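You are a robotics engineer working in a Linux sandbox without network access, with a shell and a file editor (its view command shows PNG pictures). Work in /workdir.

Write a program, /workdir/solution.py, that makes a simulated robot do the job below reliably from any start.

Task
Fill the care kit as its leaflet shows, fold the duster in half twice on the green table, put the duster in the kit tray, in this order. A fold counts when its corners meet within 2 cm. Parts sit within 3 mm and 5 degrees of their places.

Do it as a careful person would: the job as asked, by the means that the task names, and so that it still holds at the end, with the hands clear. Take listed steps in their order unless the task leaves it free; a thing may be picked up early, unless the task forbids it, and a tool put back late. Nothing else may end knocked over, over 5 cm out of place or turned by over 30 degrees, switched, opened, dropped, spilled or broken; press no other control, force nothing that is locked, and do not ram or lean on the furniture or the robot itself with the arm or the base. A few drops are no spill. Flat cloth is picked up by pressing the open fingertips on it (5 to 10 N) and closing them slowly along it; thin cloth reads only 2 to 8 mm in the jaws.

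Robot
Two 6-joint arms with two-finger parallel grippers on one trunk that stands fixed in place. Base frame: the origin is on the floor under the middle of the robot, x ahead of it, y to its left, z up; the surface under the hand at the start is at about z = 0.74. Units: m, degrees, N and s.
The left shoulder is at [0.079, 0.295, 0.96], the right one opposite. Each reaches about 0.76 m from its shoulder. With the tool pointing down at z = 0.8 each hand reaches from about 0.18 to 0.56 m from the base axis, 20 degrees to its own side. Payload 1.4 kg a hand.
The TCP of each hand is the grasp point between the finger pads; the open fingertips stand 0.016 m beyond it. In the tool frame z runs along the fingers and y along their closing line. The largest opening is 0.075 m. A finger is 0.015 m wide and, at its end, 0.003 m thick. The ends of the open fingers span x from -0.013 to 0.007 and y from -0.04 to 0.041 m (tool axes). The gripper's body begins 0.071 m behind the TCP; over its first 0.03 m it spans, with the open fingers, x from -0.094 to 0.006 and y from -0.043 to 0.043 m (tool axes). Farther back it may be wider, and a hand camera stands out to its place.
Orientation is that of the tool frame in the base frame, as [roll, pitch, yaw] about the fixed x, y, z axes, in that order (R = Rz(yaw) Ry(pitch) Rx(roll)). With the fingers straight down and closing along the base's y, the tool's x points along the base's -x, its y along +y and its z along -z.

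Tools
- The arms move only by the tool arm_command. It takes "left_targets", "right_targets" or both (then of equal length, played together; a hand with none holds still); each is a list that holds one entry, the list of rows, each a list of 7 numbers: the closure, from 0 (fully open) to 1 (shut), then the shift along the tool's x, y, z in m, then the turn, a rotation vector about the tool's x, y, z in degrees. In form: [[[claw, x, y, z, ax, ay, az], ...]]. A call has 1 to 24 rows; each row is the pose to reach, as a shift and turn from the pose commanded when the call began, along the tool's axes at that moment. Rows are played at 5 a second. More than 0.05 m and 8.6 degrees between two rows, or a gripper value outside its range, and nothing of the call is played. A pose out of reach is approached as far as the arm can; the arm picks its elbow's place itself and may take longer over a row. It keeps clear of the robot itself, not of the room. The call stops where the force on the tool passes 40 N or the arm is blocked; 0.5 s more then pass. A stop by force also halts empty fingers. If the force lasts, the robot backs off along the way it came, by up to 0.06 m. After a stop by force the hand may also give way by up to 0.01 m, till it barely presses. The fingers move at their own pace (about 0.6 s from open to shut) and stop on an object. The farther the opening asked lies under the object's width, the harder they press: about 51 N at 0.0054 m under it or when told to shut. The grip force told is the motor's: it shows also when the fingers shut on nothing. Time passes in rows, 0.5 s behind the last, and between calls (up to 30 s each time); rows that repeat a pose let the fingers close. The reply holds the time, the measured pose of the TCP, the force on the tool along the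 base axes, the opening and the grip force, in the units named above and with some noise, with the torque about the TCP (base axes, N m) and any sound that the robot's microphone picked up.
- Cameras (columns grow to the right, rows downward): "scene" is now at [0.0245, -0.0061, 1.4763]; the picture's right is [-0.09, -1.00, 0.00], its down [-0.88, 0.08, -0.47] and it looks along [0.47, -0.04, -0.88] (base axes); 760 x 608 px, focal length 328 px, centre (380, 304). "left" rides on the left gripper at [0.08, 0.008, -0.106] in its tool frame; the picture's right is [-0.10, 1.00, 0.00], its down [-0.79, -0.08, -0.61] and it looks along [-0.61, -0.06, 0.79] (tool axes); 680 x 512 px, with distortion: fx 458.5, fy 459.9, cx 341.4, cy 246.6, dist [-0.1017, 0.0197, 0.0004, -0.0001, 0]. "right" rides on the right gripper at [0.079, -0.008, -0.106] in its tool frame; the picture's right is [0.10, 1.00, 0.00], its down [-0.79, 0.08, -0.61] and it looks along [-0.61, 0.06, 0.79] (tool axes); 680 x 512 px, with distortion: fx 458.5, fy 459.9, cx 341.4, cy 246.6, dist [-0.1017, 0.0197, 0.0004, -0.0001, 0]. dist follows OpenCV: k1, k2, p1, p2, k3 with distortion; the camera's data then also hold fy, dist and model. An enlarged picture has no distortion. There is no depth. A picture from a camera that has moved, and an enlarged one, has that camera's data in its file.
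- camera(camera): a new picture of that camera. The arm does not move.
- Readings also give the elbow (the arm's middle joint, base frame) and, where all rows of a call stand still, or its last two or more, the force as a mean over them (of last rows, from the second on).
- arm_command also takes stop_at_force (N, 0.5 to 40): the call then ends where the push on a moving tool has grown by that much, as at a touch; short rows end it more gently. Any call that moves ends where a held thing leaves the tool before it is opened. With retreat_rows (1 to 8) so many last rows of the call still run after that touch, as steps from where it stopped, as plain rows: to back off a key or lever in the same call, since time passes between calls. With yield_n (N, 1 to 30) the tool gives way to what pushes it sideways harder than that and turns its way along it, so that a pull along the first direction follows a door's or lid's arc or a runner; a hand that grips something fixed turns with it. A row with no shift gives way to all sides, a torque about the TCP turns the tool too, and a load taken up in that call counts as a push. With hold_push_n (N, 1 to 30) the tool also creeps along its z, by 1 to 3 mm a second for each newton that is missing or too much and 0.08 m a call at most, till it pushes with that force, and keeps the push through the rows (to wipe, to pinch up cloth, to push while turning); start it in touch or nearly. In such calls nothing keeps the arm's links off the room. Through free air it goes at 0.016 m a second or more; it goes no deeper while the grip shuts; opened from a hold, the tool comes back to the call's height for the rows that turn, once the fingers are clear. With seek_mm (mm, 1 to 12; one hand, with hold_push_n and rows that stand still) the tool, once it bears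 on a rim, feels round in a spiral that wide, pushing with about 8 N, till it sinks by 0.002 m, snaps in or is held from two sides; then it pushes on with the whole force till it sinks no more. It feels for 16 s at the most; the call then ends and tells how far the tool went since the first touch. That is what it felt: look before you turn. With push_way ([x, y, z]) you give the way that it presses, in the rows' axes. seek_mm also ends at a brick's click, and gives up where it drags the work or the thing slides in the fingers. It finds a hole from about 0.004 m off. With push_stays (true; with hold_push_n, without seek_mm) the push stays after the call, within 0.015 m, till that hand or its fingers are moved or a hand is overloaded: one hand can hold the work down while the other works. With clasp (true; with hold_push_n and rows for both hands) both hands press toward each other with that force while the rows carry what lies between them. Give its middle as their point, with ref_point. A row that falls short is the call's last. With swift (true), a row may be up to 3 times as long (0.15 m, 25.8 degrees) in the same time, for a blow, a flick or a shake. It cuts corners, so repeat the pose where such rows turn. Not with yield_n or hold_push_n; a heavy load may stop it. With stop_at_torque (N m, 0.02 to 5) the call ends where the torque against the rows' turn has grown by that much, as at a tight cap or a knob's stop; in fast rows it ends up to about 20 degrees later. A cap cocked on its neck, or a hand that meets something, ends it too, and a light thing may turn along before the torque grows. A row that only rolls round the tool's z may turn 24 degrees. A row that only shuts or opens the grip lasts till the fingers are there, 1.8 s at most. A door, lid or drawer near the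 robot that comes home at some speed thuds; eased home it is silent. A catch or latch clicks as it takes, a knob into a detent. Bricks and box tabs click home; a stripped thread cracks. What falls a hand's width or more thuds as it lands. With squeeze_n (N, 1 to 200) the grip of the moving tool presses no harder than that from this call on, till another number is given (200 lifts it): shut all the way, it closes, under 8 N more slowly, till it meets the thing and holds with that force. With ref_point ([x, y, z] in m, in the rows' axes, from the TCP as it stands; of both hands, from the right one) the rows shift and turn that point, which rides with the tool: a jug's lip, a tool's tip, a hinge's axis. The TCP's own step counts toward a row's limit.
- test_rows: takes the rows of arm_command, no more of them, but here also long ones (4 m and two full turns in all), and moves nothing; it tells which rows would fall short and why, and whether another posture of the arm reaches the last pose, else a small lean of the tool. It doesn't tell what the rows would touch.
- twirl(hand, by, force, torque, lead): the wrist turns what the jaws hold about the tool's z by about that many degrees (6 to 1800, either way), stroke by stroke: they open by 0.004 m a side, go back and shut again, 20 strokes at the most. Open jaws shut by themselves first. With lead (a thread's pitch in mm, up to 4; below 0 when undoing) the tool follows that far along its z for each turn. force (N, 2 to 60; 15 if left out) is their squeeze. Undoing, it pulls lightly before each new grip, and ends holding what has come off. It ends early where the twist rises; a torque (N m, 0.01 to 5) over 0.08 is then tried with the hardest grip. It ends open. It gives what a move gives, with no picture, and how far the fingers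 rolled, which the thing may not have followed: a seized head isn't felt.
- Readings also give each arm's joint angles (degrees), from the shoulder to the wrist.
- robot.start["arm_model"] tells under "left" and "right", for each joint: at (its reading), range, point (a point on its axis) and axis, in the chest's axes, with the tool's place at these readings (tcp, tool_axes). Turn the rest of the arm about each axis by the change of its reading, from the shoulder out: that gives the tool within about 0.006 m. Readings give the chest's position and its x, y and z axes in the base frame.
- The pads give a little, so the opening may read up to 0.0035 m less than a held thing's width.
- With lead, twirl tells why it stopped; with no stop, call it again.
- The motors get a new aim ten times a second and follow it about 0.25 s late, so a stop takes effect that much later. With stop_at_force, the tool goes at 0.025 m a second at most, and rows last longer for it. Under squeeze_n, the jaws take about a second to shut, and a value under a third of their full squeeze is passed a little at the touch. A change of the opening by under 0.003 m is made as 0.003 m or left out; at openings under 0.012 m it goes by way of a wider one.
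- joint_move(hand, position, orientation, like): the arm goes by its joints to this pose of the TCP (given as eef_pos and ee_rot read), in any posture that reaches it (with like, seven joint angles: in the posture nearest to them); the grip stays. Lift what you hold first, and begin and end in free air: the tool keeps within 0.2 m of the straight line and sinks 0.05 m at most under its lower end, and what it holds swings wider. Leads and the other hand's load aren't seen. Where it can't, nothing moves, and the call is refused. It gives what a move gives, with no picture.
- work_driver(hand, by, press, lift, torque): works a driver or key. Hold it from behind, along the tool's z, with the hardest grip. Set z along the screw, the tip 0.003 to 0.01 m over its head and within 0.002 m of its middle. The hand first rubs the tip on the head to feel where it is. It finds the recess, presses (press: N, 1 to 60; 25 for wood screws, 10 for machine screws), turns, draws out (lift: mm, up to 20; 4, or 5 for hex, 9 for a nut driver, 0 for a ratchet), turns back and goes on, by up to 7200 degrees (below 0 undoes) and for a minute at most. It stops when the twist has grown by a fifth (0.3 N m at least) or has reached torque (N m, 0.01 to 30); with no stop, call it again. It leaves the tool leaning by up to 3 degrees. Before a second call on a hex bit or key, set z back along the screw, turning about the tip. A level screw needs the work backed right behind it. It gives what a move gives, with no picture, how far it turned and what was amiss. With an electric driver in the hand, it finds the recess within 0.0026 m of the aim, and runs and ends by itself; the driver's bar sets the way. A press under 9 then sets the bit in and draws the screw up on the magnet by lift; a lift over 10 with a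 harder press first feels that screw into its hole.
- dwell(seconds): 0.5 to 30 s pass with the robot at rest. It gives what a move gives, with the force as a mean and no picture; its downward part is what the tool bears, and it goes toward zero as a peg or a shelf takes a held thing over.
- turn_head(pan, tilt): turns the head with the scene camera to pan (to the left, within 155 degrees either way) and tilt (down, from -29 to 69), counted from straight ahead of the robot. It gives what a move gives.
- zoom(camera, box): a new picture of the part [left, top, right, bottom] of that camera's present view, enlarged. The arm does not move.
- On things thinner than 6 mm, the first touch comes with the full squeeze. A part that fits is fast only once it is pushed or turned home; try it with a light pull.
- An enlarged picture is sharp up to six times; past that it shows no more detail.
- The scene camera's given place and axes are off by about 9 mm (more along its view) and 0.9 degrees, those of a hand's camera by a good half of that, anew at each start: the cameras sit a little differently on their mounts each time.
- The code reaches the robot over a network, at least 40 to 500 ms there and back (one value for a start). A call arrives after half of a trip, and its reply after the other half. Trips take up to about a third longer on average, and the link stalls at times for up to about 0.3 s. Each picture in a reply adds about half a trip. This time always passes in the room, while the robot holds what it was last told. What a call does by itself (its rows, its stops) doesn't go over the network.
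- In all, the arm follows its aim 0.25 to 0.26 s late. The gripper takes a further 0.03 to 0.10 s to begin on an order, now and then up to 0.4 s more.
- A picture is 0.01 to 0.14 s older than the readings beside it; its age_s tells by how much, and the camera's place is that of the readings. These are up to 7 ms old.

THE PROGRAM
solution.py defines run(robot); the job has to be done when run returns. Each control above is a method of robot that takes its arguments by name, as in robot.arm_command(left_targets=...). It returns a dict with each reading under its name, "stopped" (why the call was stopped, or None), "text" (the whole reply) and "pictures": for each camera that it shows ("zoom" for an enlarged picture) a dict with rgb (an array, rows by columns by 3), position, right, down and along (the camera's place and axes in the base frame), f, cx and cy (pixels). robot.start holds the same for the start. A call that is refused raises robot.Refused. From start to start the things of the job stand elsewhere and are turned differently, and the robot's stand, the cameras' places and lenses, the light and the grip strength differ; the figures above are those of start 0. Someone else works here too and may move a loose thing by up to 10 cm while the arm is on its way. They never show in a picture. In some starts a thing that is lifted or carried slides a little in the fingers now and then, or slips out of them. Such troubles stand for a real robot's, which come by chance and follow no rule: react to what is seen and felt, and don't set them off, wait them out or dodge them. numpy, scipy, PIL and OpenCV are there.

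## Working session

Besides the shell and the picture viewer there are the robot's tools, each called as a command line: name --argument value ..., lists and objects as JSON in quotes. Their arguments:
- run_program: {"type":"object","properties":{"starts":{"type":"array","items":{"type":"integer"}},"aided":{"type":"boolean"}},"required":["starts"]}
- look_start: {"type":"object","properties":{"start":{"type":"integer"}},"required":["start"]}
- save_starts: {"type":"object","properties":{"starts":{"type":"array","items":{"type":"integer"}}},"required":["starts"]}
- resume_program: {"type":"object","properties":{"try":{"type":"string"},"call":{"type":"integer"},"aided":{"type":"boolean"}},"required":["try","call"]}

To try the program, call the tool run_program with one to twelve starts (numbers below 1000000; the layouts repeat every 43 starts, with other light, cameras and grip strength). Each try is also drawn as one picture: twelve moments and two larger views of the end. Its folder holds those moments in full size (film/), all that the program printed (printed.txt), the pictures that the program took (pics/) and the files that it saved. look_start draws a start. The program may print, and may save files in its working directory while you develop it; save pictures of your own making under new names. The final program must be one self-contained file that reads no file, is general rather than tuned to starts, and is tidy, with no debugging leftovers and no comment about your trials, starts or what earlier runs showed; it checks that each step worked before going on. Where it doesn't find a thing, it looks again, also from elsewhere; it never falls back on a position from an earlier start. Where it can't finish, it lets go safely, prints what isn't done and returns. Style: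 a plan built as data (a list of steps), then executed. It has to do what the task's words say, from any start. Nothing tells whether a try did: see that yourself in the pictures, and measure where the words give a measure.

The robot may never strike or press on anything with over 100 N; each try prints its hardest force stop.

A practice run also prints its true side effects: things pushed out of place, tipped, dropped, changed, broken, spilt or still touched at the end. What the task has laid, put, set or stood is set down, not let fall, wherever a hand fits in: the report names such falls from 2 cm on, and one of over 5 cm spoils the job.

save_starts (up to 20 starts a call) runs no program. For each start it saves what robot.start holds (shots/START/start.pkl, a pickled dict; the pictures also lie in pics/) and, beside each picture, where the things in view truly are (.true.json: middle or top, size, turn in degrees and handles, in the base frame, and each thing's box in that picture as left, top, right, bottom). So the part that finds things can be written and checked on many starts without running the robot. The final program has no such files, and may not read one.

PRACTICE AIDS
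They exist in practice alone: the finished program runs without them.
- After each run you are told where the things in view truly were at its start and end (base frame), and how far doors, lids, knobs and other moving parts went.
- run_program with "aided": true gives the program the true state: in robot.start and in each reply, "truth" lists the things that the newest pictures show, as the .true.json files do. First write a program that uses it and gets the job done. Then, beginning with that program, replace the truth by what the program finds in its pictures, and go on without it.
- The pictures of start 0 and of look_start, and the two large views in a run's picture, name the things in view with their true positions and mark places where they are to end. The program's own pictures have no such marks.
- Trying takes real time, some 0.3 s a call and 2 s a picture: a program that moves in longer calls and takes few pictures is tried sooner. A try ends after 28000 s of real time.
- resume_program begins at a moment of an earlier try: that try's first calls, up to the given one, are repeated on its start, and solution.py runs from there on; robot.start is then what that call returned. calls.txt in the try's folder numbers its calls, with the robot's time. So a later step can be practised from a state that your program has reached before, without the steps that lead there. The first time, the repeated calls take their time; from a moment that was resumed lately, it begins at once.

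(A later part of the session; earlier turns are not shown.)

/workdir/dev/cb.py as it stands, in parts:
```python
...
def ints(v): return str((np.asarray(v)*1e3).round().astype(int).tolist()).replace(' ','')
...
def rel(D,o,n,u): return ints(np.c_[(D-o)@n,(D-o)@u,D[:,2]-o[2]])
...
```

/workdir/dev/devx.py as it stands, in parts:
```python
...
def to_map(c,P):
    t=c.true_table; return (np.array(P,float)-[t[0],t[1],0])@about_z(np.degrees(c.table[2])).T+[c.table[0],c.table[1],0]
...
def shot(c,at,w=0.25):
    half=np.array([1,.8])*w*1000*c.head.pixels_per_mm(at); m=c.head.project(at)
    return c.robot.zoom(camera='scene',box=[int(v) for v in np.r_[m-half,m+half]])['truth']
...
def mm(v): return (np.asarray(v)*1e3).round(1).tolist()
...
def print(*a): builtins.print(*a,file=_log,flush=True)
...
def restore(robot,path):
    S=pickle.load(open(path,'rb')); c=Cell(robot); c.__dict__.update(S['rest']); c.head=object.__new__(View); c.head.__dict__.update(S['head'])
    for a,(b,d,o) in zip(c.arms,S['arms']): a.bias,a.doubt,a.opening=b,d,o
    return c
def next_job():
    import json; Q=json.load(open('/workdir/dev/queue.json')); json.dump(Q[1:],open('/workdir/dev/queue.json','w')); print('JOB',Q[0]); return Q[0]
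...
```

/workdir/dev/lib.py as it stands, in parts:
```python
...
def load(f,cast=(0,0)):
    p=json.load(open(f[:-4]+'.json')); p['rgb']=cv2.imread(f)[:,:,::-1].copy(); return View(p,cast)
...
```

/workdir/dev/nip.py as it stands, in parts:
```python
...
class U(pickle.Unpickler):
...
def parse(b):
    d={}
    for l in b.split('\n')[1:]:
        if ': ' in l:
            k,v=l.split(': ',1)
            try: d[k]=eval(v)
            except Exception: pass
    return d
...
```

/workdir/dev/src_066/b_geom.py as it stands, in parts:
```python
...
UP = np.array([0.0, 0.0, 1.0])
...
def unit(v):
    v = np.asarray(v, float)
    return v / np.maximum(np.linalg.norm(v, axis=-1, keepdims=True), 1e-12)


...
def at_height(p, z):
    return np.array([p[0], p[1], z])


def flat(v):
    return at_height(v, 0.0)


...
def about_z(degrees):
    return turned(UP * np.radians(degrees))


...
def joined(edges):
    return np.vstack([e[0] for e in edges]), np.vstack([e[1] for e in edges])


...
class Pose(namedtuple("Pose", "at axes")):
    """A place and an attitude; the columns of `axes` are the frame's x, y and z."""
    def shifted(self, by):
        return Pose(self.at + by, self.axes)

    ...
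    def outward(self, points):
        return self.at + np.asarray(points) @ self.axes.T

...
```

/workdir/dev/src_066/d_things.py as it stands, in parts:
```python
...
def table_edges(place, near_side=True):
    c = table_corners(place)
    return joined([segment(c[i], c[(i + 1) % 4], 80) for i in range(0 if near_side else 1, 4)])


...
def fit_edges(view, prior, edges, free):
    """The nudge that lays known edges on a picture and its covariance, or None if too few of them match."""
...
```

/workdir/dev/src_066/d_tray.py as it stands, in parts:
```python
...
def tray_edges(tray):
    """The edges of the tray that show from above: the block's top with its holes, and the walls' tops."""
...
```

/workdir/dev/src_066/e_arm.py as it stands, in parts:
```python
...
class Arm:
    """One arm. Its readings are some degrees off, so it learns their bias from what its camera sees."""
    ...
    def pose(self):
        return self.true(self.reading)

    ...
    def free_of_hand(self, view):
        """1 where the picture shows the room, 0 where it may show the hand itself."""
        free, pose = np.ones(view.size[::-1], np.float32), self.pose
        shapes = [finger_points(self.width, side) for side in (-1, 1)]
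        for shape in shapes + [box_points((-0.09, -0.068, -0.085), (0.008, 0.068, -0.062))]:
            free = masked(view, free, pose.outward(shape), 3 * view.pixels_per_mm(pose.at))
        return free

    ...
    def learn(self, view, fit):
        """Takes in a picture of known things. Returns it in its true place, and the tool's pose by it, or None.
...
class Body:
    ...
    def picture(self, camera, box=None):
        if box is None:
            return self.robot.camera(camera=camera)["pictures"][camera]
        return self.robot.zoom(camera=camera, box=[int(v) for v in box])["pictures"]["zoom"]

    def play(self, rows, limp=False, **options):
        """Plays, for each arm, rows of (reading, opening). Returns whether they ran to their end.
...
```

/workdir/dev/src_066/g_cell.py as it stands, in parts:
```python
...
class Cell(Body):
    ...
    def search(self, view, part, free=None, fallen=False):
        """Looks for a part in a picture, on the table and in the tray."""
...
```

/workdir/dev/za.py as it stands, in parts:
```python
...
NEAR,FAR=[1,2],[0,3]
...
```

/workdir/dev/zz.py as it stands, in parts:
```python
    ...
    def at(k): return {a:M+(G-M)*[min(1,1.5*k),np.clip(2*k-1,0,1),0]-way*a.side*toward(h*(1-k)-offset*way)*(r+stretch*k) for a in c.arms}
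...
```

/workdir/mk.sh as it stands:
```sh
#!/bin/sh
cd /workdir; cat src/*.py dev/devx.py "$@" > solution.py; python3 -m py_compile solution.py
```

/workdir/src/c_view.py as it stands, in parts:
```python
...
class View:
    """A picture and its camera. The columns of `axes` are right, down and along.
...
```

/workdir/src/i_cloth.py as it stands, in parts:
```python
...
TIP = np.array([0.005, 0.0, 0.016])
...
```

```bash
cd /workdir && sed -n 1,60p src/d_tray.py | grep -n "def \|^[A-Z]" ; grep -n "def fit_edges" -A28 src/*.py; cat > dev/tilt.py <<'EOF'
exec(open('dev/nip.py').read().split('for run in')[0])
import json,os,cv2
m.print=lambda *a:None; m.mm=lambda v:v
for run in sys.argv[1].split():
  for d in sorted(glob.glob(f'runs/{run}_start*')):
    s=int(d.split('start')[1]); S=U(open(glob.glob(f'dev/cal/{s%43}_*.pkl')[0],'rb')).load()
    idx=dict(l.split()[:2] for l in open(d+'/tags.txt')); P=sorted(f for f in os.listdir(d+'/pics') if f.endswith('.png'))
    B=open(d+'/replies.txt').read().split('\n#'); table=S['rest']['table']; tray=np.r_[table[:2]+about_z(np.degrees(table[2]))[:2,:2]@[-.105,-.266],table[2]]
    out=[]
    for k,name in enumerate(('left','right')):
        n=int(idx[name+'hover0']); cnt=0
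        for i,b in enumerate(B):
            cnt+=b.split()[1] in('camera','zoom')
            if cnt==n: break
        r=parse(B[i-1]); a=Arm(name,r); a.bias,a.doubt=S['arms'][k][:2]; f=d+'/pics/'+P[n+2]
        p=json.load(open(f[:-4]+'.json')); p['rgb']=cv2.imread(f)[:,:,::-1].copy(); v=View(p,S['rest']['casts'][name])
        E=joined([table_edges(table),tray_edges(tray)]); before=a.pose
        info={}
        def fit(view,prior):
            x=fit_edges(view,prior,E,a.free_of_hand(view)); info['x']=x; info['p']=prior; return x
        seen,tool=a.learn(v,fit)
        if tool is None: out.append(name+' FAIL'); continue
        t=lambda p:np.degrees(np.arcsin(p.axes[2,1]))*a.side
        out.append(f"{name} dtilt {t(tool)-t(before):5.2f} dpos {((tool.outward(TIP)-before.outward(TIP))*1e3).round(1)} sd {np.degrees(np.sqrt(np.diag(info['x'][1])[3:])).round(2)} prior {np.degrees(np.sqrt(np.diag(info['p'])[3:])).round(2)}")
    print(run,s,' | '.join(out))
EOF
python3 dev/tilt.py "072 071"
```

```text
3:TRAY_SIZE = np.array([0.316, 0.236])
4:TRAY_FLOOR, BLOCK_TOP, WALL_TOP = 0.745, 0.757, 0.766
5:BLOCK_FRONT, HOLES_X, WALL, HOLE_DEPTH = 0.07, 0.114, 0.006, BLOCK_TOP - TRAY_FLOOR
9:Part = namedtuple("Part", "name drums rings hole tips redness")
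10:TIN = Part("polish tin", ((0.0276, 0.0, 0.0205), (0.028, 0.0205, 0.0282)), ((0.0276, 0.002), (0.028, 0.0205)),
12:BOTTLE = Part("oil bottle", ((0.017, 0.0, 0.05), (0.011, 0.0636, 0.078)), ((0.017, 0.0), (0.017, 0.0125), (0.017, 0.0425)),
14:BRUSH = Part("buffing brush", ((0.02, 0.0, 0.02), (0.0185, 0.0216, 0.038)), ((0.02, 0.0), (0.0177, 0.0216)),
16:DARK_STICK = Part("dark filler stick", ((0.0095, 0.0, 0.05),), ((0.0095, 0.0), (0.0095, 0.0145), (0.0095, 0.0285)),
18:LIGHT_STICK = DARK_STICK._replace(name="light filler stick", hole=(-0.0994, 0.0112), redness=(-0.15, 0.28))
19:PARTS = TIN, BOTTLE, BRUSH, DARK_STICK, LIGHT_STICK
20:UPRIGHT, ON_ITS_SIDE = np.eye(3), turned([0.0, np.pi / 2, 0.0])
23:def standing(at):
27:def stands(pose):
31:def level_pose(place):
35:def hole_floor(tray, part):
39:def tray_edges(tray):
52:def fit_tray(view, tray, free):
src/d_things.py:135:def fit_edges(view, prior, edges, free):
src/d_things.py-136-    """The nudge that lays known edges on a picture and its covariance, or None if too few of them match."""
src/d_things.py-137-    colours, x = contrast(view), np.zeros(6)
src/d_things.py-138-    wander = view.focal[0] * np.sqrt(np.trace(prior[3:, 3:]) + np.trace(prior[:3, :3]) / 0.3 ** 2)
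src/d_things.py-139-    x[3:5] = best_shift(view, *edges, np.clip(3 * wander, 30, 90), colours, free)[::-1] * (1, -1) / view.focal
src/d_things.py-140-    for reach in [r for r in (20, 13) if r < 2 * wander] + [9, 6, 4, 3]:
src/d_things.py-141-        found = find_edges(view.nudged(x), *edges, reach, colours if reach > 4 else None, free)
src/d_things.py-142-        x, spread = solve(lambda x: misfit(view.nudged(x), edges[0], found), x, np.zeros(6), prior, reach / 3)
src/d_things.py-143-    matching = (np.abs(misfit(view.nudged(x), edges[0], found)) < 1.4).sum()
src/d_things.py-144-    print('   match', matching, len(found.index)) #D
src/d_things.py-145-    if matching < max(18, (0.6 if matching > 40 else 0.75) * len(found.index)):
src/d_things.py-146-        return None
src/d_things.py-147-    return x, np.linalg.inv((np.linalg.inv(spread) + 7 * np.linalg.inv(prior)) / 8)
src/d_things.py-148-
072 0 left dtilt -0.03 dpos [ 2.6 -1.3  1. ] sd [0.16 0.13 0.16] prior [0.27 0.21 0.31] | right dtilt  0.01 dpos [ 1.9  0.9 -0.9] sd [0.13 0.16 0.16] prior [0.25 0.19 0.25]
072 10 left dtilt  0.20 dpos [ 3.2 -1.   0.7] sd [0.14 0.14 0.14] prior [0.29 0.23 0.34] | right dtilt -0.08 dpos [ 2.6  1.  -0.5] sd [0.12 0.14 0.15] prior [0.22 0.19 0.23]
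072 14 left dtilt  0.05 dpos [ 4.4 -0.8  1.8] sd [0.13 0.12 0.13] prior [0.29 0.23 0.3 ] | right dtilt -0.04 dpos [ 3.8  1.3 -0.4] sd [0.12 0.17 0.15] prior [0.21 0.19 0.2 ]
072 22 left dtilt -0.07 dpos [ 2.9 -1.2 -1.6] sd [0.12 0.13 0.13] prior [0.26 0.22 0.32] | right dtilt  0.08 dpos [ 1.6  1.3 -0.8] sd [0.12 0.16 0.16] prior [0.24 0.19 0.23]
072 28 left dtilt  0.03 dpos [ 2.1 -0.5  0. ] sd [0.12 0.12 0.13] prior [0.26 0.21 0.3 ] | right dtilt  0.69 dpos [4.  3.6 6.2] sd [0.14 0.17 0.16] prior [0.25 0.19 0.26]
072 9 left dtilt  0.09 dpos [1.  0.5 0.4] sd [0.14 0.12 0.14] prior [0.3  0.23 0.33] | right dtilt  0.10 dpos [ 2.2  1.1 -0. ] sd [0.11 0.15 0.14] prior [0.2  0.19 0.2 ]
071 0 left FAIL | right dtilt -0.04 dpos [ 1.9  1.  -0.8] sd [0.13 0.16 0.16] prior [0.25 0.19 0.24]
071 10 left dtilt  0.18 dpos [ 2.7 -0.1 -0.2] sd [0.14 0.14 0.15] prior [0.3  0.24 0.34] | right dtilt -0.19 dpos [ 3.1  1.2 -0.4] sd [0.12 0.14 0.15] prior [0.22 0.19 0.22]
071 14 left dtilt  0.07 dpos [ 4.4 -0.9  1.9] sd [0.13 0.13 0.13] prior [0.3  0.23 0.31] | right dtilt  0.04 dpos [ 3.9  1.4 -0. ] sd [0.12 0.17 0.13] prior [0.21 0.19 0.2 ]
071 22 left dtilt -0.06 dpos [ 3.1 -1.6 -1.2] sd [0.12 0.13 0.13] prior [0.26 0.22 0.32] | right dtilt  0.02 dpos [ 1.7  1.3 -1. ] sd [0.12 0.16 0.15] prior [0.24 0.19 0.23]
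071 28 left dtilt  0.03 dpos [ 1.6  0.  -0.2] sd [0.12 0.12 0.13] prior [0.26 0.21 0.29] | right FAIL
071 9 left dtilt  0.06 dpos [0.9 1.  0.9] sd [0.13 0.12 0.14] prior [0.3  0.23 0.33] | right dtilt -0.13 dpos [ 2.1  0.9 -0.4] sd [0.12 0.17 0.14] prior [0.2  0.19 0.19]
```

```bash
cd /workdir && cat > dev/endp.py <<'EOF'
exec(open('dev/nip.py').read().split('for run in')[0])
for run in sys.argv[1].split():
  for d in sorted(glob.glob(f'runs/{run}_start*')):
    s=int(d.split('start')[1]); S=U(open(glob.glob(f'dev/cal/{s%43}_*.pkl')[0],'rb')).load()
    B=open(d+'/replies.txt').read().split('\n#'); B=[b for b in B if 'eef_pos' in b]
    idx=[i for i,b in enumerate(B) if "'hold_push_n': 8" in b.split('\n')[0] and 'left_targets' in b.split('\n')[0]]
    if not idx: continue
    i=e=idx[0]
    while e+1 in idx: e+=1
    out=[]
    for k,name in enumerate(('left','right')):
        o=name[0]
        for j in (i-1,e):
            r=parse(B[j]); a=Arm(name,r); a.bias=S['arms'][k][0]; p=a.pose; t=p.outward(TIP); y=p.axes[:,1]*np.sign(p.axes[0,1])
            o+=f" step {y[2]*48:4.1f} lean {np.degrees(np.arccos(-p.axes[2,2])):2.0f}" if j<i else f" -> {y[2]*48:4.1f} z {1e3*(t[2]-.74):4.1f} F {np.round(r[name+'_ft_force']).astype(int)} w {r[name+'_gripper_width']*1e3:.1f}"
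        out.append(o)
    L=open(d+'/log.txt').read(); tr=re.search(r'held (\S*)( far \S*)?',L); adv=re.search(r"'adv': ([\d.]*)",L)
    print(run,s,' | '.join(out),adv and adv[1],tr and tr[0][5:])
EOF
python3 dev/endp.py "069 070 071 072"
```

```text
069 0 l step  1.2 lean 28 ->  3.0 z -0.5 F [-2  3 13] w 3.5 | r step  1.4 lean 28 ->  2.7 z -0.7 F [ 0 -2  8] w 3.5 None [[-1,15,1],[-1,10,2]]
069 10 l step  1.3 lean 28 ->  2.9 z  1.1 F [0 0 9] w 3.3 | r step  1.5 lean 28 ->  2.6 z -1.3 F [ 1  0 11] w 2.6 None [[-1,16,0],[-1,12,1]]
069 14 l step  1.3 lean 28 ->  2.8 z -1.6 F [-2  2 13] w 2.9 | r step  1.3 lean 28 ->  2.7 z -1.1 F [2 0 9] w 2.7 None [[1,12,2],[1,6,4]]
069 22 l step  1.8 lean 28 ->  1.9 z  2.1 F [-1  2 19] w 4.0 | r step  1.7 lean 28 ->  2.7 z -0.2 F [ 0 -1 11] w 3.0 None [[0,16,-2],[0,15,2]]
069 28 l step  1.3 lean 28 ->  2.7 z  0.8 F [ 0  1 10] w 3.0 | r step  1.4 lean 28 ->  2.8 z -0.9 F [-2 -2  9] w 3.6 None [[-1,15,2],[-1,11,4]]
069 9 l step  1.5 lean 28 ->  3.0 z  0.8 F [ 1  2 10] w 2.2 | r step  1.3 lean 28 ->  2.7 z -1.7 F [-3 -3 11] w 5.1 None [[-1,16,1],[-1,4,30]]
070 0 l step  1.6 lean 28 ->  2.8 z -0.6 F [-1  3 13] w 3.5 | r step  1.3 lean 28 ->  2.6 z -0.5 F [ 0 -1  8] w 3.0 None [[-1,12,1],[-1,8,5]]
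070 10 l step  1.5 lean 28 ->  3.0 z  0.7 F [1 0 9] w 4.1 | r step  1.3 lean 28 ->  2.7 z -1.2 F [1 0 9] w 2.6 None [[0,13,2],[0,8,3]]
070 14 l step  1.6 lean 28 ->  3.1 z -1.3 F [ 0  1 10] w 4.6 | r step  1.3 lean 28 ->  2.7 z -1.5 F [ 0 -1  9] w 4.2 None [[1,12,1],[0,7,3]]
070 22 l step  1.5 lean 28 ->  2.7 z  2.2 F [-2  3 15] w 3.0 | r step  1.3 lean 28 ->  2.8 z  0.1 F [ 0 -1 10] w 3.0 None [[-1,17,-2],[0,12,-1]]
070 28 l step  1.4 lean 28 ->  2.1 z  0.1 F [-1  3 18] w 7.1 | r step  1.4 lean 28 ->  2.0 z -1.7 F [-2 -3 18] w 4.4 None [[-1,14,-2],[-3,10,15]]
070 9 l step  1.5 lean 28 ->  3.1 z  0.4 F [-1  2 10] w 3.4 | r step  1.5 lean 28 ->  2.7 z -1.3 F [-1 -1 10] w 3.0 None [[-2,16,0],[-2,11,3]]
071 0 l step  1.3 lean 28 ->  1.0 z -0.2 F [-4  1 10] w 3.2 | r step  1.5 lean 28 ->  1.0 z -0.9 F [-5  0  9] w 3.5 0.5 [[-2,15,0],[-2,9,3]] far [5,0]
071 10 l step  1.5 lean 28 ->  1.0 z  0.8 F [-4  1 11] w 3.3 | r step  1.3 lean 28 ->  1.6 z -1.3 F [-4 -2 10] w 2.6 0.5 [[-1,15,0],[-1,11,4]] far [2,1]
071 14 l step  1.6 lean 28 ->  0.7 z -1.4 F [-4  1 10] w 3.0 | r step  1.3 lean 28 ->  1.2 z -1.7 F [-4  0  8] w 3.2 0.5 [[0,12,1],[0,7,5]] far [5,-3]
071 22 l step  1.2 lean 28 ->  1.6 z  2.2 F [-4  2 15] w 3.6 | r step  1.5 lean 28 ->  1.8 z  0.1 F [-1  0  7] w 3.0 0.25 [[-1,15,-2],[0,12,0]] far [4,2]
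071 28 l step  1.3 lean 28 ->  1.3 z  0.5 F [-3  1 10] w 2.9 | r step  1.5 lean 28 ->  1.6 z -0.8 F [-2  0  9] w 4.7 0.5 [[-1,14,2],[-1,8,4]] far [-5,12]
071 9 l step  1.4 lean 28 ->  1.6 z  0.6 F [-2  0  8] w 3.0 | r step  1.2 lean 28 ->  1.6 z -1.5 F [-1 -2 12] w 7.9 0.25 [[-2,16,0],[-2,8,3]] far [5,1]
072 0 l step  1.7 lean 28 ->  1.5 z -0.4 F [-4  1 10] w 5.3 | r step  1.3 lean 28 ->  1.2 z -1.0 F [-4 -3 12] w 3.5 0.3 [[-1,9,-1],[-2,7,3]] far [5,0]
072 10 l step  1.6 lean 28 ->  1.5 z  1.1 F [-1  1  9] w 3.3 | r step  1.3 lean 28 ->  1.6 z -1.7 F [-4 -1 12] w 3.0 0.3 [[0,13,-1],[-1,9,2]] far [5,1]
072 14 l step  1.2 lean 28 ->  1.4 z -1.1 F [-2  0 10] w 4.5 | r step  1.4 lean 28 ->  2.1 z -2.0 F [-4 -1  9] w 3.2 0.3 [[1,12,1],[0,6,3]] far [4,-2]
072 22 l step  1.5 lean 28 ->  1.7 z  2.6 F [0 0 8] w 3.0 | r step  1.4 lean 28 ->  1.6 z -0.2 F [-3 -1  9] w 3.6 0.3 [[1,1,8],[1,0,15]] far [-7,16]
072 28 l step  1.2 lean 28 ->  1.7 z  0.6 F [-4  2 12] w 3.0 | r step  1.3 lean 28 ->  1.6 z -1.0 F [-4  0 10] w 3.1 0.3 [[-1,11,0],[-1,3,6]] far [-1,11]
072 9 l step  1.5 lean 28 ->  1.4 z  0.3 F [-3  0  9] w 3.2 | r step  1.4 lean 28 ->  1.5 z -1.5 F [-3 -2 10] w 3.3 0.3 [[-3,13,-1],[-2,7,2]] far [4,2]
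```

```bash
cd /workdir && grep -h "edge \|turned\|left behind" runs/072_start22/log.txt runs/071_start22/log.txt runs/072_start28/log.txt; python3 - <<'EOF'
import cv2,numpy as np,os
def pic(run,s,t):
    d=f'/workdir/runs/{run}_start{s}'; idx=dict(l.split()[:2] for l in open(d+'/tags.txt')); P=sorted(f for f in os.listdir(d+'/pics') if f.endswith('.png'))
    im=cv2.imread(d+'/pics/'+P[int(idx[t])+2]); return im[::-1,::-1] if 'left' in t or 'right' in t else im
rows=[]
for run,s in(('072',22),('071',22)):
    rows.append(np.hstack([cv2.resize(pic(run,s,t)[130:480,110:570],(400,304)) for t in('lefthover0','leftlift0','rightlift0')]))
cv2.imwrite('pics/m.png',np.vstack(rows))
EOF
```

```text
turned GAPS [3,-3] [6,1] angle -4 sides [158,318,160,324] box 167x327 fill 0.92 at 404,53
   edge left [-3,-2,1] corner [-2,-2,0]
   edge right [-2,0,1] corner [-2,-2,0]
   left behind left 0.0 [38,-5,27]
   left behind right 0.0 [39,1,20]
   far edge points 14
   far edge points 12
turned GAPS [3,-3] [5,1] angle -4 sides [159,318,160,326] box 168x329 fill 0.91 at 405,53
   edge left [-2,-1,1] corner [-1,-1,0]
   edge right [-1,0,1] corner [-1,-1,0]
   left behind left 0.0 [34,-6,23]
   left behind right 0.0 [35,-1,20]
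   far edge points 23
turned GAPS [4,-5] [5,2] angle -4 sides [160,317,160,327] box 168x330 fill 0.90 at 441,-0
   edge left [-2,-3,1] corner [-2,-3,0]
   edge right [-2,0,1] corner [-2,-3,0]
   left behind left 0.0 [38,-4,22]
   left behind right 0.0 [37,-3,20]
   far edge points 23
   far edge points 23
```

View /workdir/pics/m.png

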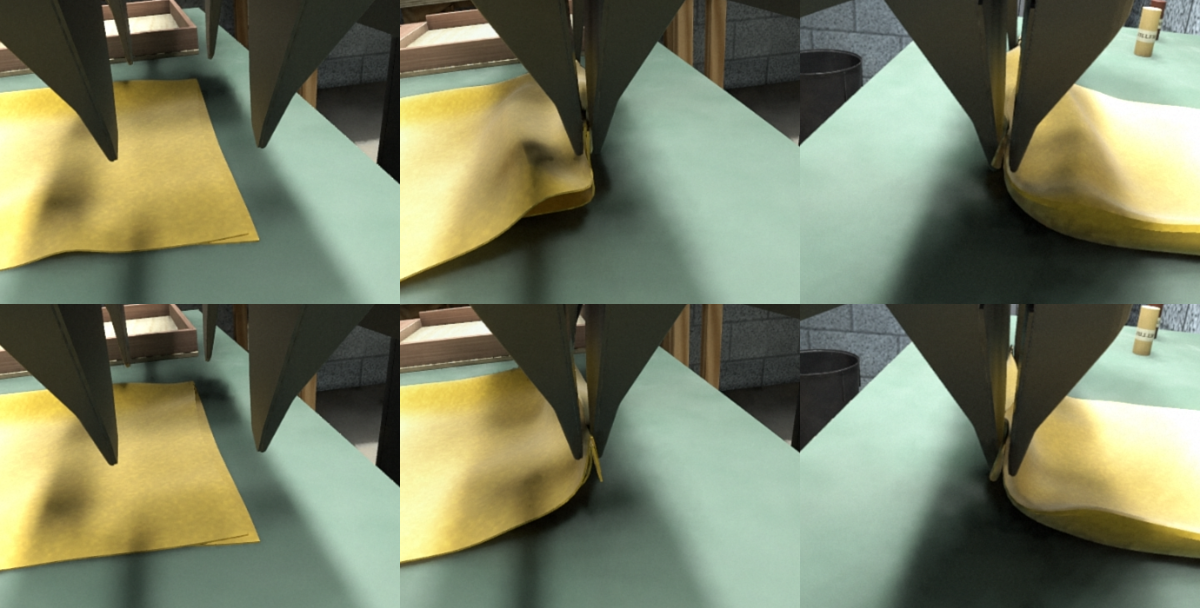

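```bash
cd /workdir && for r in 065 066 067 068; do for d in runs/${r}_start*; do echo "$d: $(grep -h -i '^V\|pinch\|held\|edge' $d/log.txt | cut -c1-170 | head -7 | tr '\n' '~')"; done; done | cut -c1-620 | sed -n 7,24p
```

```text
runs/066_start0:    pinch [('[4,-1,1]', 1.8, 51), ('[3,1,-2]', 1.8, 50)]~   pinch [('[11,-7,0]', 3.2, 38), ('[9,8,-2]', 4.7, 8)]~  half 56.3 off 76.4 held [[0,14,0],[0,9,3]] far [[183,-7,1],[186,-6,2]]~   pinch [('[1,5,-3]', 2.5, 51)]~
runs/066_start10:    pinch [('[3,-1,-1]', 1.9, 58), ('[2,1,-1]', 1.9, 58)]~   pinch [('[11,-6,-1]', 7.4, 30), ('[11,9,-1]', 3.7, 38)]~  half 55.9 off 74.9 held [[5,18,-3],[-5,12,15]] far [[166,11,1],[169,13,2]]~   pinch [('[0,5,-2]', 3.0, 7)]~
runs/066_start14:    pinch [('[2,1,-2]', 1.8, 56), ('[4,6,-2]', 1.8, 56)]~   pinch [('[7,-4,-2]', 10.0, 46), ('[11,9,-2]', 3.2, 35)]~  half 57.3 off 74.3 held [[-59,-58,-40],[-6,4,17]] far [[172,-11,1],[185,-20,2]]~   pinch [('[0,3,-4]', 10.0, 48)]~
runs/066_start28:    pinch [('[2,-1,1]', 1.8, 39), ('[-1,1,-1]', 1.8, 36)]~   pinch [('[9,-8,0]', 2.2, 17), ('[10,8,-1]', 2.9, 60)]~  half 55.9 off 77.3 held [[-49,-83,-80],[1,3,0]] far [[183,-11,1],[183,-6,1]]~   pinch [('[1,-2,-2]', 3.4, 10)]~
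runs/066_start29:    pinch [('[2,-1,-3]', 1.8, 56), ('[1,3,-2]', 1.8, 55)]~   pinch [('[3,-3,-2]', 2.6, 52), ('[4,5,-2]', 8.1, 45)]~  half 59.4 off 76.6 held [[1,14,1],[0,7,4]] far [[183,-1,1],[186,1,2]]~   pinch [('[-4,2,-2]', 2.6, 56)]~
runs/066_start8:    pinch [('[3,-1,1]', 1.8, 44), ('[0,1,-1]', 1.8, 33)]~   pinch [('[8,-7,1]', 3.0, 58), ('[9,7,-1]', 2.7, 58)]~  half 56.6 off 77.3 held [[1,13,-1],[0,8,2]] far [[183,-7,1],[186,-4,2]]~   pinch [('[1,4,-2]', 2.1, 29)]~
runs/067_start0: V {'end': {'opening': 0.034}, 'stack': {'opening': 0.048}}~   pinch [('[3,-1,1]', 1.8, 45), ('[2,0,-2]', 1.8, 51)]~   edge left [-2,-3,1] corner [-2,-3,0]~   edge right [-1,0,1] corner [-2,-3,0]~   pinch [('[3,-4,0]', 1.8, 51), ('[4,6,-2]', 2.2, 51)]~  held [[-11,11,4],[1,6,-2]]~   far edge points 17~
runs/067_start10: V {'stack': {'opening': 0.032}}~   pinch [('[2,0,-1]', 1.9, 58), ('[0,0,-1]', 1.9, 58)]~   edge left [-2,0,1] corner [-2,0,0]~   edge right [-3,0,1] corner [-2,0,0]~   pinch [('[10,-6,-1]', 3.0, 58), ('[10,9,-1]', 3.0, 58)]~  held [[-1,13,0],[-1,10,1]]~   far edge points 18~
runs/067_start14: V {}~   pinch [('[3,0,-1]', 1.8, 56), ('[2,4,-3]', 1.6, 56)]~   edge left [-3,-1,1] corner [-2,-1,0]~   edge right [-4,1,1] corner [-2,-1,0]~   pinch [('[11,-5,-2]', 4.0, 21), ('[11,10,-2]', 2.9, 56)]~  held [[0,13,0],[1,8,2]]~   far edge points 12~
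runs/067_start22: V {'H': 0.07}~   pinch [('[2,0,3]', 2.0, 56), ('[2,1,0]', 1.7, 56)]~   edge left [-2,-2,1] corner [-1,-2,0]~   edge right [1,0,1] corner [-1,-2,0]~   pinch [('[2,-6,2]', 3.0, 56), ('[9,11,0]', 5.3, 10)]~  held [[0,11,-4],[0,9,0]]~   far edge points 9~
runs/067_start28: V {'H': 0.11}~   pinch [('[2,-1,1]', 1.9, 37), ('[0,0,-1]', 1.8, 35)]~   edge left [-2,-1,1] corner [0,-1,0]~   edge right [-1,0,1] corner [0,-1,0]~   pinch [('[11,-7,0]', 9.8, 53), ('[8,8,-1]', 3.2, 60)]~  held [[-30,2,-19],[-5,9,14]]~   edge left [-6,-10,0] corner [-9,-10,0]~
runs/067_start9: V {'stack': {'opening': 0.026}}~   pinch [('[3,-1,0]', 2.0, 35), ('[2,4,-2]', 1.8, 39)]~   edge left [0,-2,1] corner [1,-2,0]~   edge right [-3,0,1] corner [1,-2,0]~   pinch [('[10,-5,0]', 2.7, 58), ('[9,10,-2]', 7.7, 55)]~  held [[-2,16,-1],[-2,7,3]]~   far edge points 16~
runs/068_start0: V {'end': {'rise': 0.0015}, 'Z': 0.022, 'H': 0.15, 'probe': 1}~   pinch [('[3,-1,0]', 1.8, 39), ('[1,2,-1]', 1.8, 46)]~   edge left [-2,0,1] corner [-1,0,0]~   edge right [-2,0,1] corner [-1,0,0]~   pinch [('[7,-8,-1]', 2.0, 52), ('[5,9,-2]', 3.0, 51)]~  held [[-49,-34,-21],[0,11,3]]~   far edge points 20~
runs/068_start10: V {'end': {'rise': 0.0025}, 'Z': 0.028, 'H': 0.11, 'probe': 1}~   pinch [('[3,0,1]', 1.9, 41), ('[1,2,-2]', 1.9, 49)]~   edge left [-3,-1,1] corner [-2,-1,0]~   edge right [-4,0,1] corner [-2,-1,0]~   pinch [('[6,-6,0]', 3.0, 58), ('[5,6,-3]', 3.7, 45)]~  held [[0,12,2],[0,10,6]]~   far edge points 23~
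runs/068_start14: V {'end': {'rise': 0.0015}, 'Z': 0.022, 'H': 0.13, 'probe': 1}~   pinch [('[3,0,-1]', 1.8, 55), ('[2,3,-3]', 1.6, 56)]~   edge left [-3,1,1] corner [-2,1,0]~   edge right [-5,0,1] corner [-2,1,0]~   pinch [('[7,-6,-2]', 3.2, 42), ('[7,9,-2]', 8.1, 56)]~  held [[1,10,1],[1,5,2]]~   far edge points 23~
runs/068_start22: V {'end': {'rise': 0.0025}, 'Z': 0.022, 'H': 0.13, 'probe': 1}~   pinch [('[3,-1,2]', 1.7, 56), ('[2,1,-1]', 1.7, 56)]~   edge left [-2,0,1] corner [-1,0,0]~   edge right [-2,0,1] corner [-1,0,0]~   pinch [('[2,-10,1]', 0.0, 43), ('[6,8,-1]', 8.3, 56)]~  held [[-23,14,-17],[-24,8,-17]]~   edge left [-2,-6,0] corner [-17,-5,0]~
runs/068_start28: V {'end': {'rise': 0.0015}, 'Z': 0.016, 'H': 0.15, 'probe': 1}~   pinch [('[3,-1,1]', 1.8, 60), ('[1,1,-2]', 1.7, 60)]~   edge left [-2,-1,1] corner [-2,-1,0]~   edge right [-2,0,1] corner [-2,-1,0]~   pinch [('[5,-6,0]', 4.8, 8), ('[4,5,-2]', 8.6, 43)]~  held [[-1,16,1],[-2,13,5]]~   far edge points 18~
runs/068_start9: V {'end': {'rise': 0.0025}, 'Z': 0.028, 'H': 0.13, 'probe': 1}~   pinch [('[3,1,0]', 1.8, 58), ('[3,4,-1]', 1.6, 58)]~   edge left [-1,-2,1] corner [0,-2,0]~   edge right [-3,0,1] corner [0,-2,0]~   pinch [('[7,-4,-1]', 3.5, 39), ('[5,7,-3]', 3.4, 42)]~  held [[-2,17,0],[-2,13,2]]~   far edge points 23~
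```

```bash
cd /workdir && grep -n "^#" runs/072_start22/replies.txt | grep -n "hold_push_n': 8" ; grep "^#" runs/072_start22/replies.txt | sed -n 44,56p | cut -c1-120; grep "^#" runs/072_start28/replies.txt | grep "hold_push_n': 8" | cut -c1-50
cat > dev/ce.py <<'EOF'
def experiment(robot):
    import glob
    J=next_job(); c=restore(robot,glob.glob(f"/workdir/dev/cal/{J['s']}_*.pkl")[0]); w0=.048
    for a in c.arms: a.opening=w0
    across=unit(flat(c.left.pose.outward(TIP)-c.right.pose.outward(TIP))); along=np.cross(across,UP); mid=(c.left.pose.outward(TIP)+c.right.pose.outward(TIP))/2
    def look():
        c.picture('left',(220,170,460,350)); D=to_map(c,[t for t in shot(c,mid+along*.14,.25) if t['name']=='duster'][0]['own_corners'])
        print(mm([a.width for a in c.arms]),'near',rel(D[NEAR],c.left.pose.outward(TIP),along,across),'far',rel(D[FAR],mid,along,across),[(ints(a.pose.outward(TIP)-mid),round(a.force[2])) for a in c.arms])
    down=np.mean([a.reading.axes.T@-UP for a in c.arms],0).tolist(); R={a:a.reading for a in c.arms}
    def go(ws,first=False):
        c.play({a:[(Pose(at_height(R[a].at+along*.3*(w0-w)+across*a.side*.004*(np.clip((i-1)/5,0,1) if first else 1),a.reading.at[2]),R[a].axes),w) for i,w in enumerate(ws)] for a in c.arms},limp=True,hold_push_n=8,push_way=down,push_stays=True)
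    look(); go([w0]*7,True); look()
    for ws in ([.0443,.0406,.0369],[.0332,.0295],[.0258,.0222],[.0185,.0148],[.0111],[.0074],[.0037,0,0,0]):
        go(ws); look()
EOF
./mk.sh dev/ka.py dev/cb.py dev/ce.py; echo '[{"s":22}]' > dev/queue.json
```

```text
58:904:#58 arm_command {'left_targets': 23, 'right_targets': 23, 'hold_push_n': 8, 'push_way': [0.47095377365251556, -0.03038404951444222, 0.8804409846362353]}
#44 zoom {'camera': 'scene', 'box': [260, 279, 453, 434]}
#45 camera {'camera': 'scene'}
#46 zoom {'camera': 'scene', 'box': [252, 273, 461, 440]}
#47 arm_command {'left_targets': 1, 'right_targets': 1}
#48 arm_command {'left_targets': 20, 'swift': True}
#49 arm_command {'right_targets': 20, 'swift': True}
#50 arm_command {'left_targets': 4, 'right_targets': 4}
#51 zoom {'camera': 'scene', 'box': [252, 273, 461, 440]}
#52 dwell {'seconds': 0.5}
#53 camera {'camera': 'left'}
#54 dwell {'seconds': 0.5}
#55 camera {'camera': 'right'}
#56 arm_command {'left_targets': 3, 'right_targets': 3}
#59 arm_command {'left_targets': 23, 'right_target
```

resume_program --try "072_start22" --call 57 --aided true

```text
start 22: the program ran to its end; ended at 111 s after 26 calls; force stops 0; side effects: duster is still touched; picture: runs/085_start22/film.png
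truly, at the start (base frame, m): polish tin middle [0.339, 0.359, 0.755], turned -154.0 degrees; oil bottle middle [0.567, 0.349, 0.779], turned 108.0 degrees; buffing brush middle [0.57, 0.228, 0.759], turned -84.0 degrees; filler stick middle [0.458, 0.405, 0.765], turned 178.0 degrees; filler stick middle [0.417, 0.304, 0.765], turned 162.0 degrees; duster middle [0.378, 0.077, 0.74], its own corners [[0.201, 0.235, 0.741], [0.221, -0.088, 0.741], [0.544, -0.074, 0.741], [0.524, 0.248, 0.741]], 100% lying open; green table top [0.485, 0.03, 0.74], turned -90.0 degrees; kit tray top [0.339, -0.236, 0.745], turned -90.0 degrees; kit tray middle [0.38, -0.236, 0.753], turned -90.0 degrees; care kit leaflet middle [0.682, -0.091, 0.873], turned -87.0 degrees
truly, at the end (base frame, m): polish tin middle [0.339, 0.359, 0.755], turned -154.0 degrees; oil bottle middle [0.567, 0.349, 0.779], turned 108.0 degrees; buffing brush middle [0.57, 0.228, 0.759], turned -84.0 degrees; filler stick middle [0.458, 0.405, 0.765], turned 178.0 degrees; filler stick middle [0.417, 0.304, 0.765], turned 162.0 degrees; duster middle [0.397, 0.052, 0.742], its own corners [[0.272, 0.133, 0.74], [0.553, 0.118, 0.741], [0.558, 0.118, 0.742], [0.272, 0.133, 0.744]], 47% lying open; green table top [0.485, 0.03, 0.74], turned -90.0 degrees; kit tray middle [0.38, -0.236, 0.753], turned -90.0 degrees; care kit leaflet middle [0.682, -0.091, 0.873], turned -87.0 degrees
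```

```bash
cd /workdir; cat runs/085*/log.txt; python3 - <<'EOF'
import glob,cv2,numpy as np
F=sorted(glob.glob('/workdir/runs/085*/pics/*zoom.png'))[-18::2]
I=[cv2.resize(cv2.imread(f)[::-1,::-1],(400,300)) for f in F]
cv2.imwrite('/workdir/pics/m.png',np.vstack([np.hstack(I[i:i+3]) for i in (0,3,6)]))
EOF
```

```text
JOB {'s': 22}
[48.2, 48.2] near [[-14,18,-4],[-11,15,-3]] far [[303,66,-4],[309,67,-3]] [('[2,62,0]', -1), ('[-2,-62,0]', 1)]
[47.9, 48.2] near [[-15,16,0],[-12,13,1]] far [[303,66,-4],[309,67,-3]] [('[3,63,-4]', 17), ('[-2,-63,-5]', 2)]
[35.6, 37.0] near [[-15,16,0],[-15,12,4]] far [[301,65,-4],[307,66,-3]] [('[7,62,-4]', 21), ('[2,-62,-6]', 11)]
[28.4, 29.7] near [[-10,15,-1],[-11,12,3]] far [[301,65,-4],[307,66,-3]] [('[9,64,-3]', 12), ('[6,-63,-6]', 7)]
[20.1, 20.8] near [[-5,12,-1],[-7,11,5]] far [[300,64,-4],[306,65,-3]] [('[12,64,-3]', 7), ('[8,-63,-6]', 8)]
[13.2, 13.2] near [[-2,11,-2],[-3,11,1]] far [[299,63,-4],[304,64,-3]] [('[14,64,-3]', 12), ('[10,-64,-5]', 6)]
[10.6, 11.6] near [[-1,11,-1],[-1,10,2]] far [[299,63,-4],[304,64,-3]] [('[15,63,-3]', 6), ('[10,-64,-6]', 9)]
[7.3, 11.2] near [[0,13,-2],[0,12,1]] far [[297,63,-4],[302,63,-3]] [('[15,60,-2]', 2), ('[13,-58,-3]', 2)]
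[3.3, 2.6] near [[1,11,-3],[1,11,1]] far [[297,63,-4],[302,63,-3]] [('[16,61,-2]', 1), ('[14,-62,-5]', 11)]
real 51
```

View /workdir/pics/m.png

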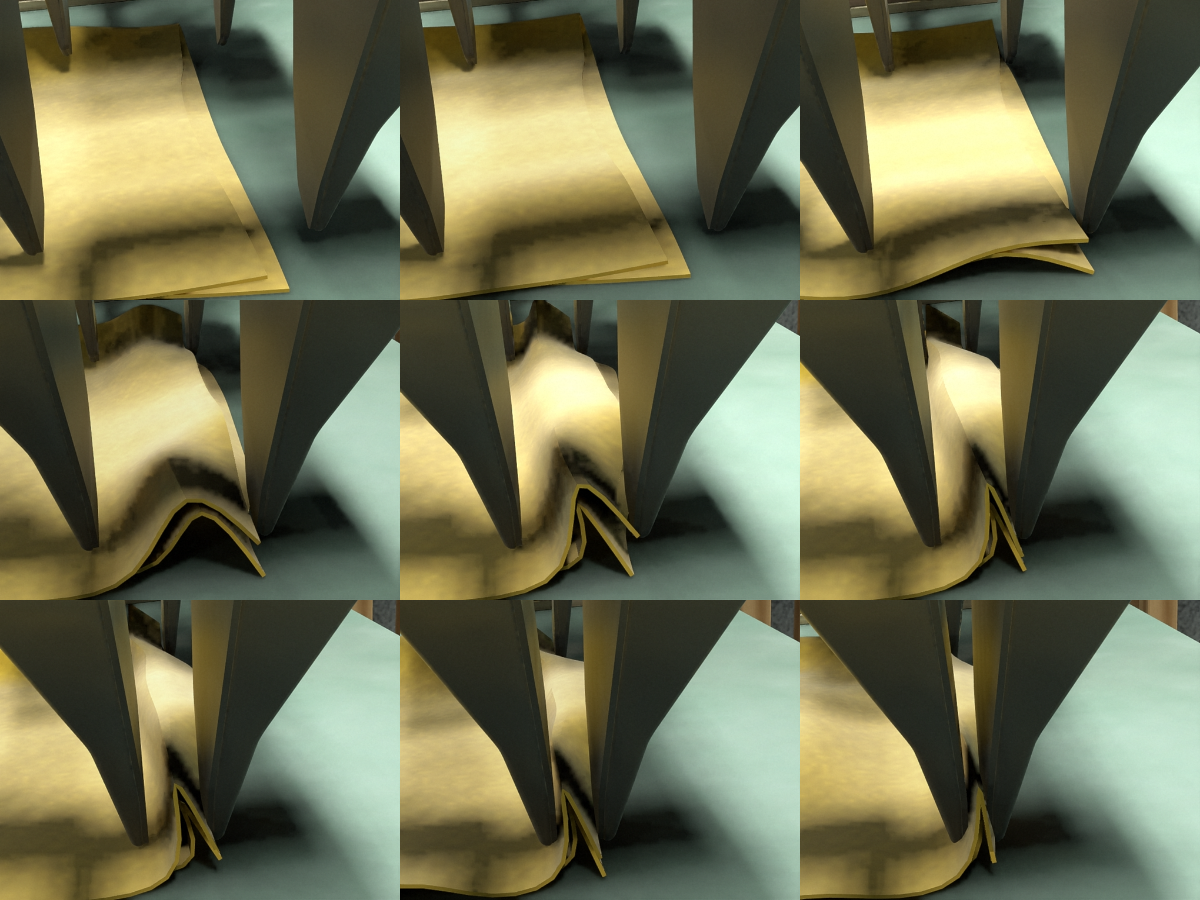

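```bash
cd /workdir && cat > dev/ce.py <<'EOF'
def experiment(robot):
    import glob
    J=next_job(); c=restore(robot,glob.glob(f"/workdir/dev/cal/{J['s']}_*.pkl")[0]); w0=.048
    for a in c.arms: a.opening=w0
    across=unit(flat(c.left.pose.outward(TIP)-c.right.pose.outward(TIP))); along=np.cross(across,UP); mid=(c.left.pose.outward(TIP)+c.right.pose.outward(TIP))/2
    def say(t): print(t,mm([a.width for a in c.arms]),[(mm(a.pose.outward(TIP)-mid),a.force.round().tolist(),round(a.pose.axes[2,1]*48,1)) for a in c.arms])
    def look():
        c.picture('left',(220,170,460,350)); D=to_map(c,[t for t in shot(c,mid+along*.14,.25) if t['name']=='duster'][0]['own_corners'])
        print('near',rel(D[NEAR],c.left.pose.outward(TIP),along,across),'far',rel(D[FAR],mid,along,across))
    say('start')
    for i in range(5):
        c.play({a:[(a.reading.shifted(-UP*.003),w0)]*2 for a in c.arms}); say(f'depth {3*i+3}')
    look()
    ws=np.linspace(w0,0,14)[1:]
    for part in (ws[:5],ws[5:9],np.r_[ws[9:],0,0]):
        w1=c.left.opening
        c.play({a:[(a.reading.shifted(along*.3*(w1-w)),w) for w in part] for a in c.arms},limp=True); say('close')
    look()
EOF
./mk.sh dev/ka.py dev/cb.py dev/ce.py; echo '[{"s":22}]' > dev/queue.json
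```

```text
(no output)
```

resume_program --try "072_start22" --call 57 --aided true

```text
start 22: the program ran to its end; ended at 108 s after 12 calls; force stops 1, the hardest at 59 N; side effects: duster is still touched; picture: runs/086_start22/film.png
truly, at the start (base frame, m): polish tin middle [0.339, 0.359, 0.755], turned -154.0 degrees; oil bottle middle [0.567, 0.349, 0.779], turned 108.0 degrees; buffing brush middle [0.57, 0.228, 0.759], turned -84.0 degrees; filler stick middle [0.458, 0.405, 0.765], turned 178.0 degrees; filler stick middle [0.417, 0.304, 0.765], turned 162.0 degrees; duster middle [0.378, 0.077, 0.74], its own corners [[0.201, 0.235, 0.741], [0.221, -0.088, 0.741], [0.544, -0.074, 0.741], [0.524, 0.248, 0.741]], 100% lying open; green table top [0.485, 0.03, 0.74], turned -90.0 degrees; kit tray top [0.339, -0.236, 0.745], turned -90.0 degrees; kit tray middle [0.38, -0.236, 0.753], turned -90.0 degrees; care kit leaflet middle [0.682, -0.091, 0.873], turned -87.0 degrees
truly, at the end (base frame, m): polish tin middle [0.339, 0.359, 0.755], turned -154.0 degrees; oil bottle middle [0.567, 0.349, 0.779], turned 108.0 degrees; buffing brush middle [0.57, 0.228, 0.759], turned -84.0 degrees; filler stick middle [0.458, 0.405, 0.765], turned 178.0 degrees; filler stick middle [0.417, 0.304, 0.765], turned 162.0 degrees; duster middle [0.394, 0.05, 0.742], its own corners [[0.273, 0.133, 0.743], [0.551, 0.113, 0.741], [0.555, 0.113, 0.742], [0.273, 0.129, 0.745]], 47% lying open; green table top [0.485, 0.03, 0.74], turned -90.0 degrees; kit tray middle [0.38, -0.236, 0.753], turned -90.0 degrees; care kit leaflet middle [0.682, -0.091, 0.873], turned -87.0 degrees
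```

```bash
cd /workdir; cat runs/086*/log.txt | sed 's/np.float64//g'
```

```text
JOB {'s': 22}
start [48.2, 48.2] [([2.0, 61.8, -0.1], [1.0, -1.0, -1.0], (1.5)), ([-2.0, -61.8, 0.1], [1.0, 1.0, 1.0], (-1.4))]
depth 3 [48.2, 48.2] [([1.8, 61.4, -2.6], [-1.0, 1.0, 2.0], (1.5)), ([-2.7, -62.1, -2.7], [0.0, 0.0, 1.0], (-1.4))]
depth 6 [47.9, 48.2] [([2.0, 61.4, -3.8], [-1.0, 4.0, 20.0], (1.5)), ([-1.6, -62.2, -5.2], [-2.0, -2.0, 4.0], (-1.4))]
depth 9 [47.9, 48.2] [([0.9, 62.2, -5.6], [-5.0, 7.0, 29.0], (1.1)), ([-2.1, -62.4, -6.1], [-2.0, -4.0, 16.0], (-1.3))]
depth 12 [47.9, 47.9] [([-0.1, 62.7, -7.0], [-5.0, 8.0, 35.0], (0.8)), ([-2.8, -62.4, -7.0], [-4.0, -8.0, 30.0], (-1.2))]
depth 15 [47.9, 48.2] [([2.4, 60.0, -3.8], [-3.0, 5.0, 18.0], (1.2)), ([-2.6, -61.2, -5.3], [-0.0, -2.0, 5.0], (-1.2))]
near [[-14,18,0],[-10,15,1]] far [[303,66,-4],[309,67,-3]]
close [27.7, 28.1] [([10.9, 57.7, -3.5], [-3.0, 4.0, 15.0], (1.7)), ([4.3, -60.3, -5.1], [-2.0, -2.0, 4.0], (-1.5))]
close [13.5, 13.2] [([15.7, 56.6, -3.5], [-3.0, 3.0, 16.0], (2.2)), ([8.9, -58.9, -4.8], [-3.0, -2.0, 5.0], (-1.4))]
close [3.0, 2.6] [([17.5, 54.9, -3.0], [-2.0, 1.0, 10.0], (1.2)), ([12.3, -58.7, -4.1], [-2.0, -1.0, 4.0], (-1.3))]
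near [[1,17,1],[1,13,3]] far [[295,58,-4],[299,58,-3]]
real 25
```

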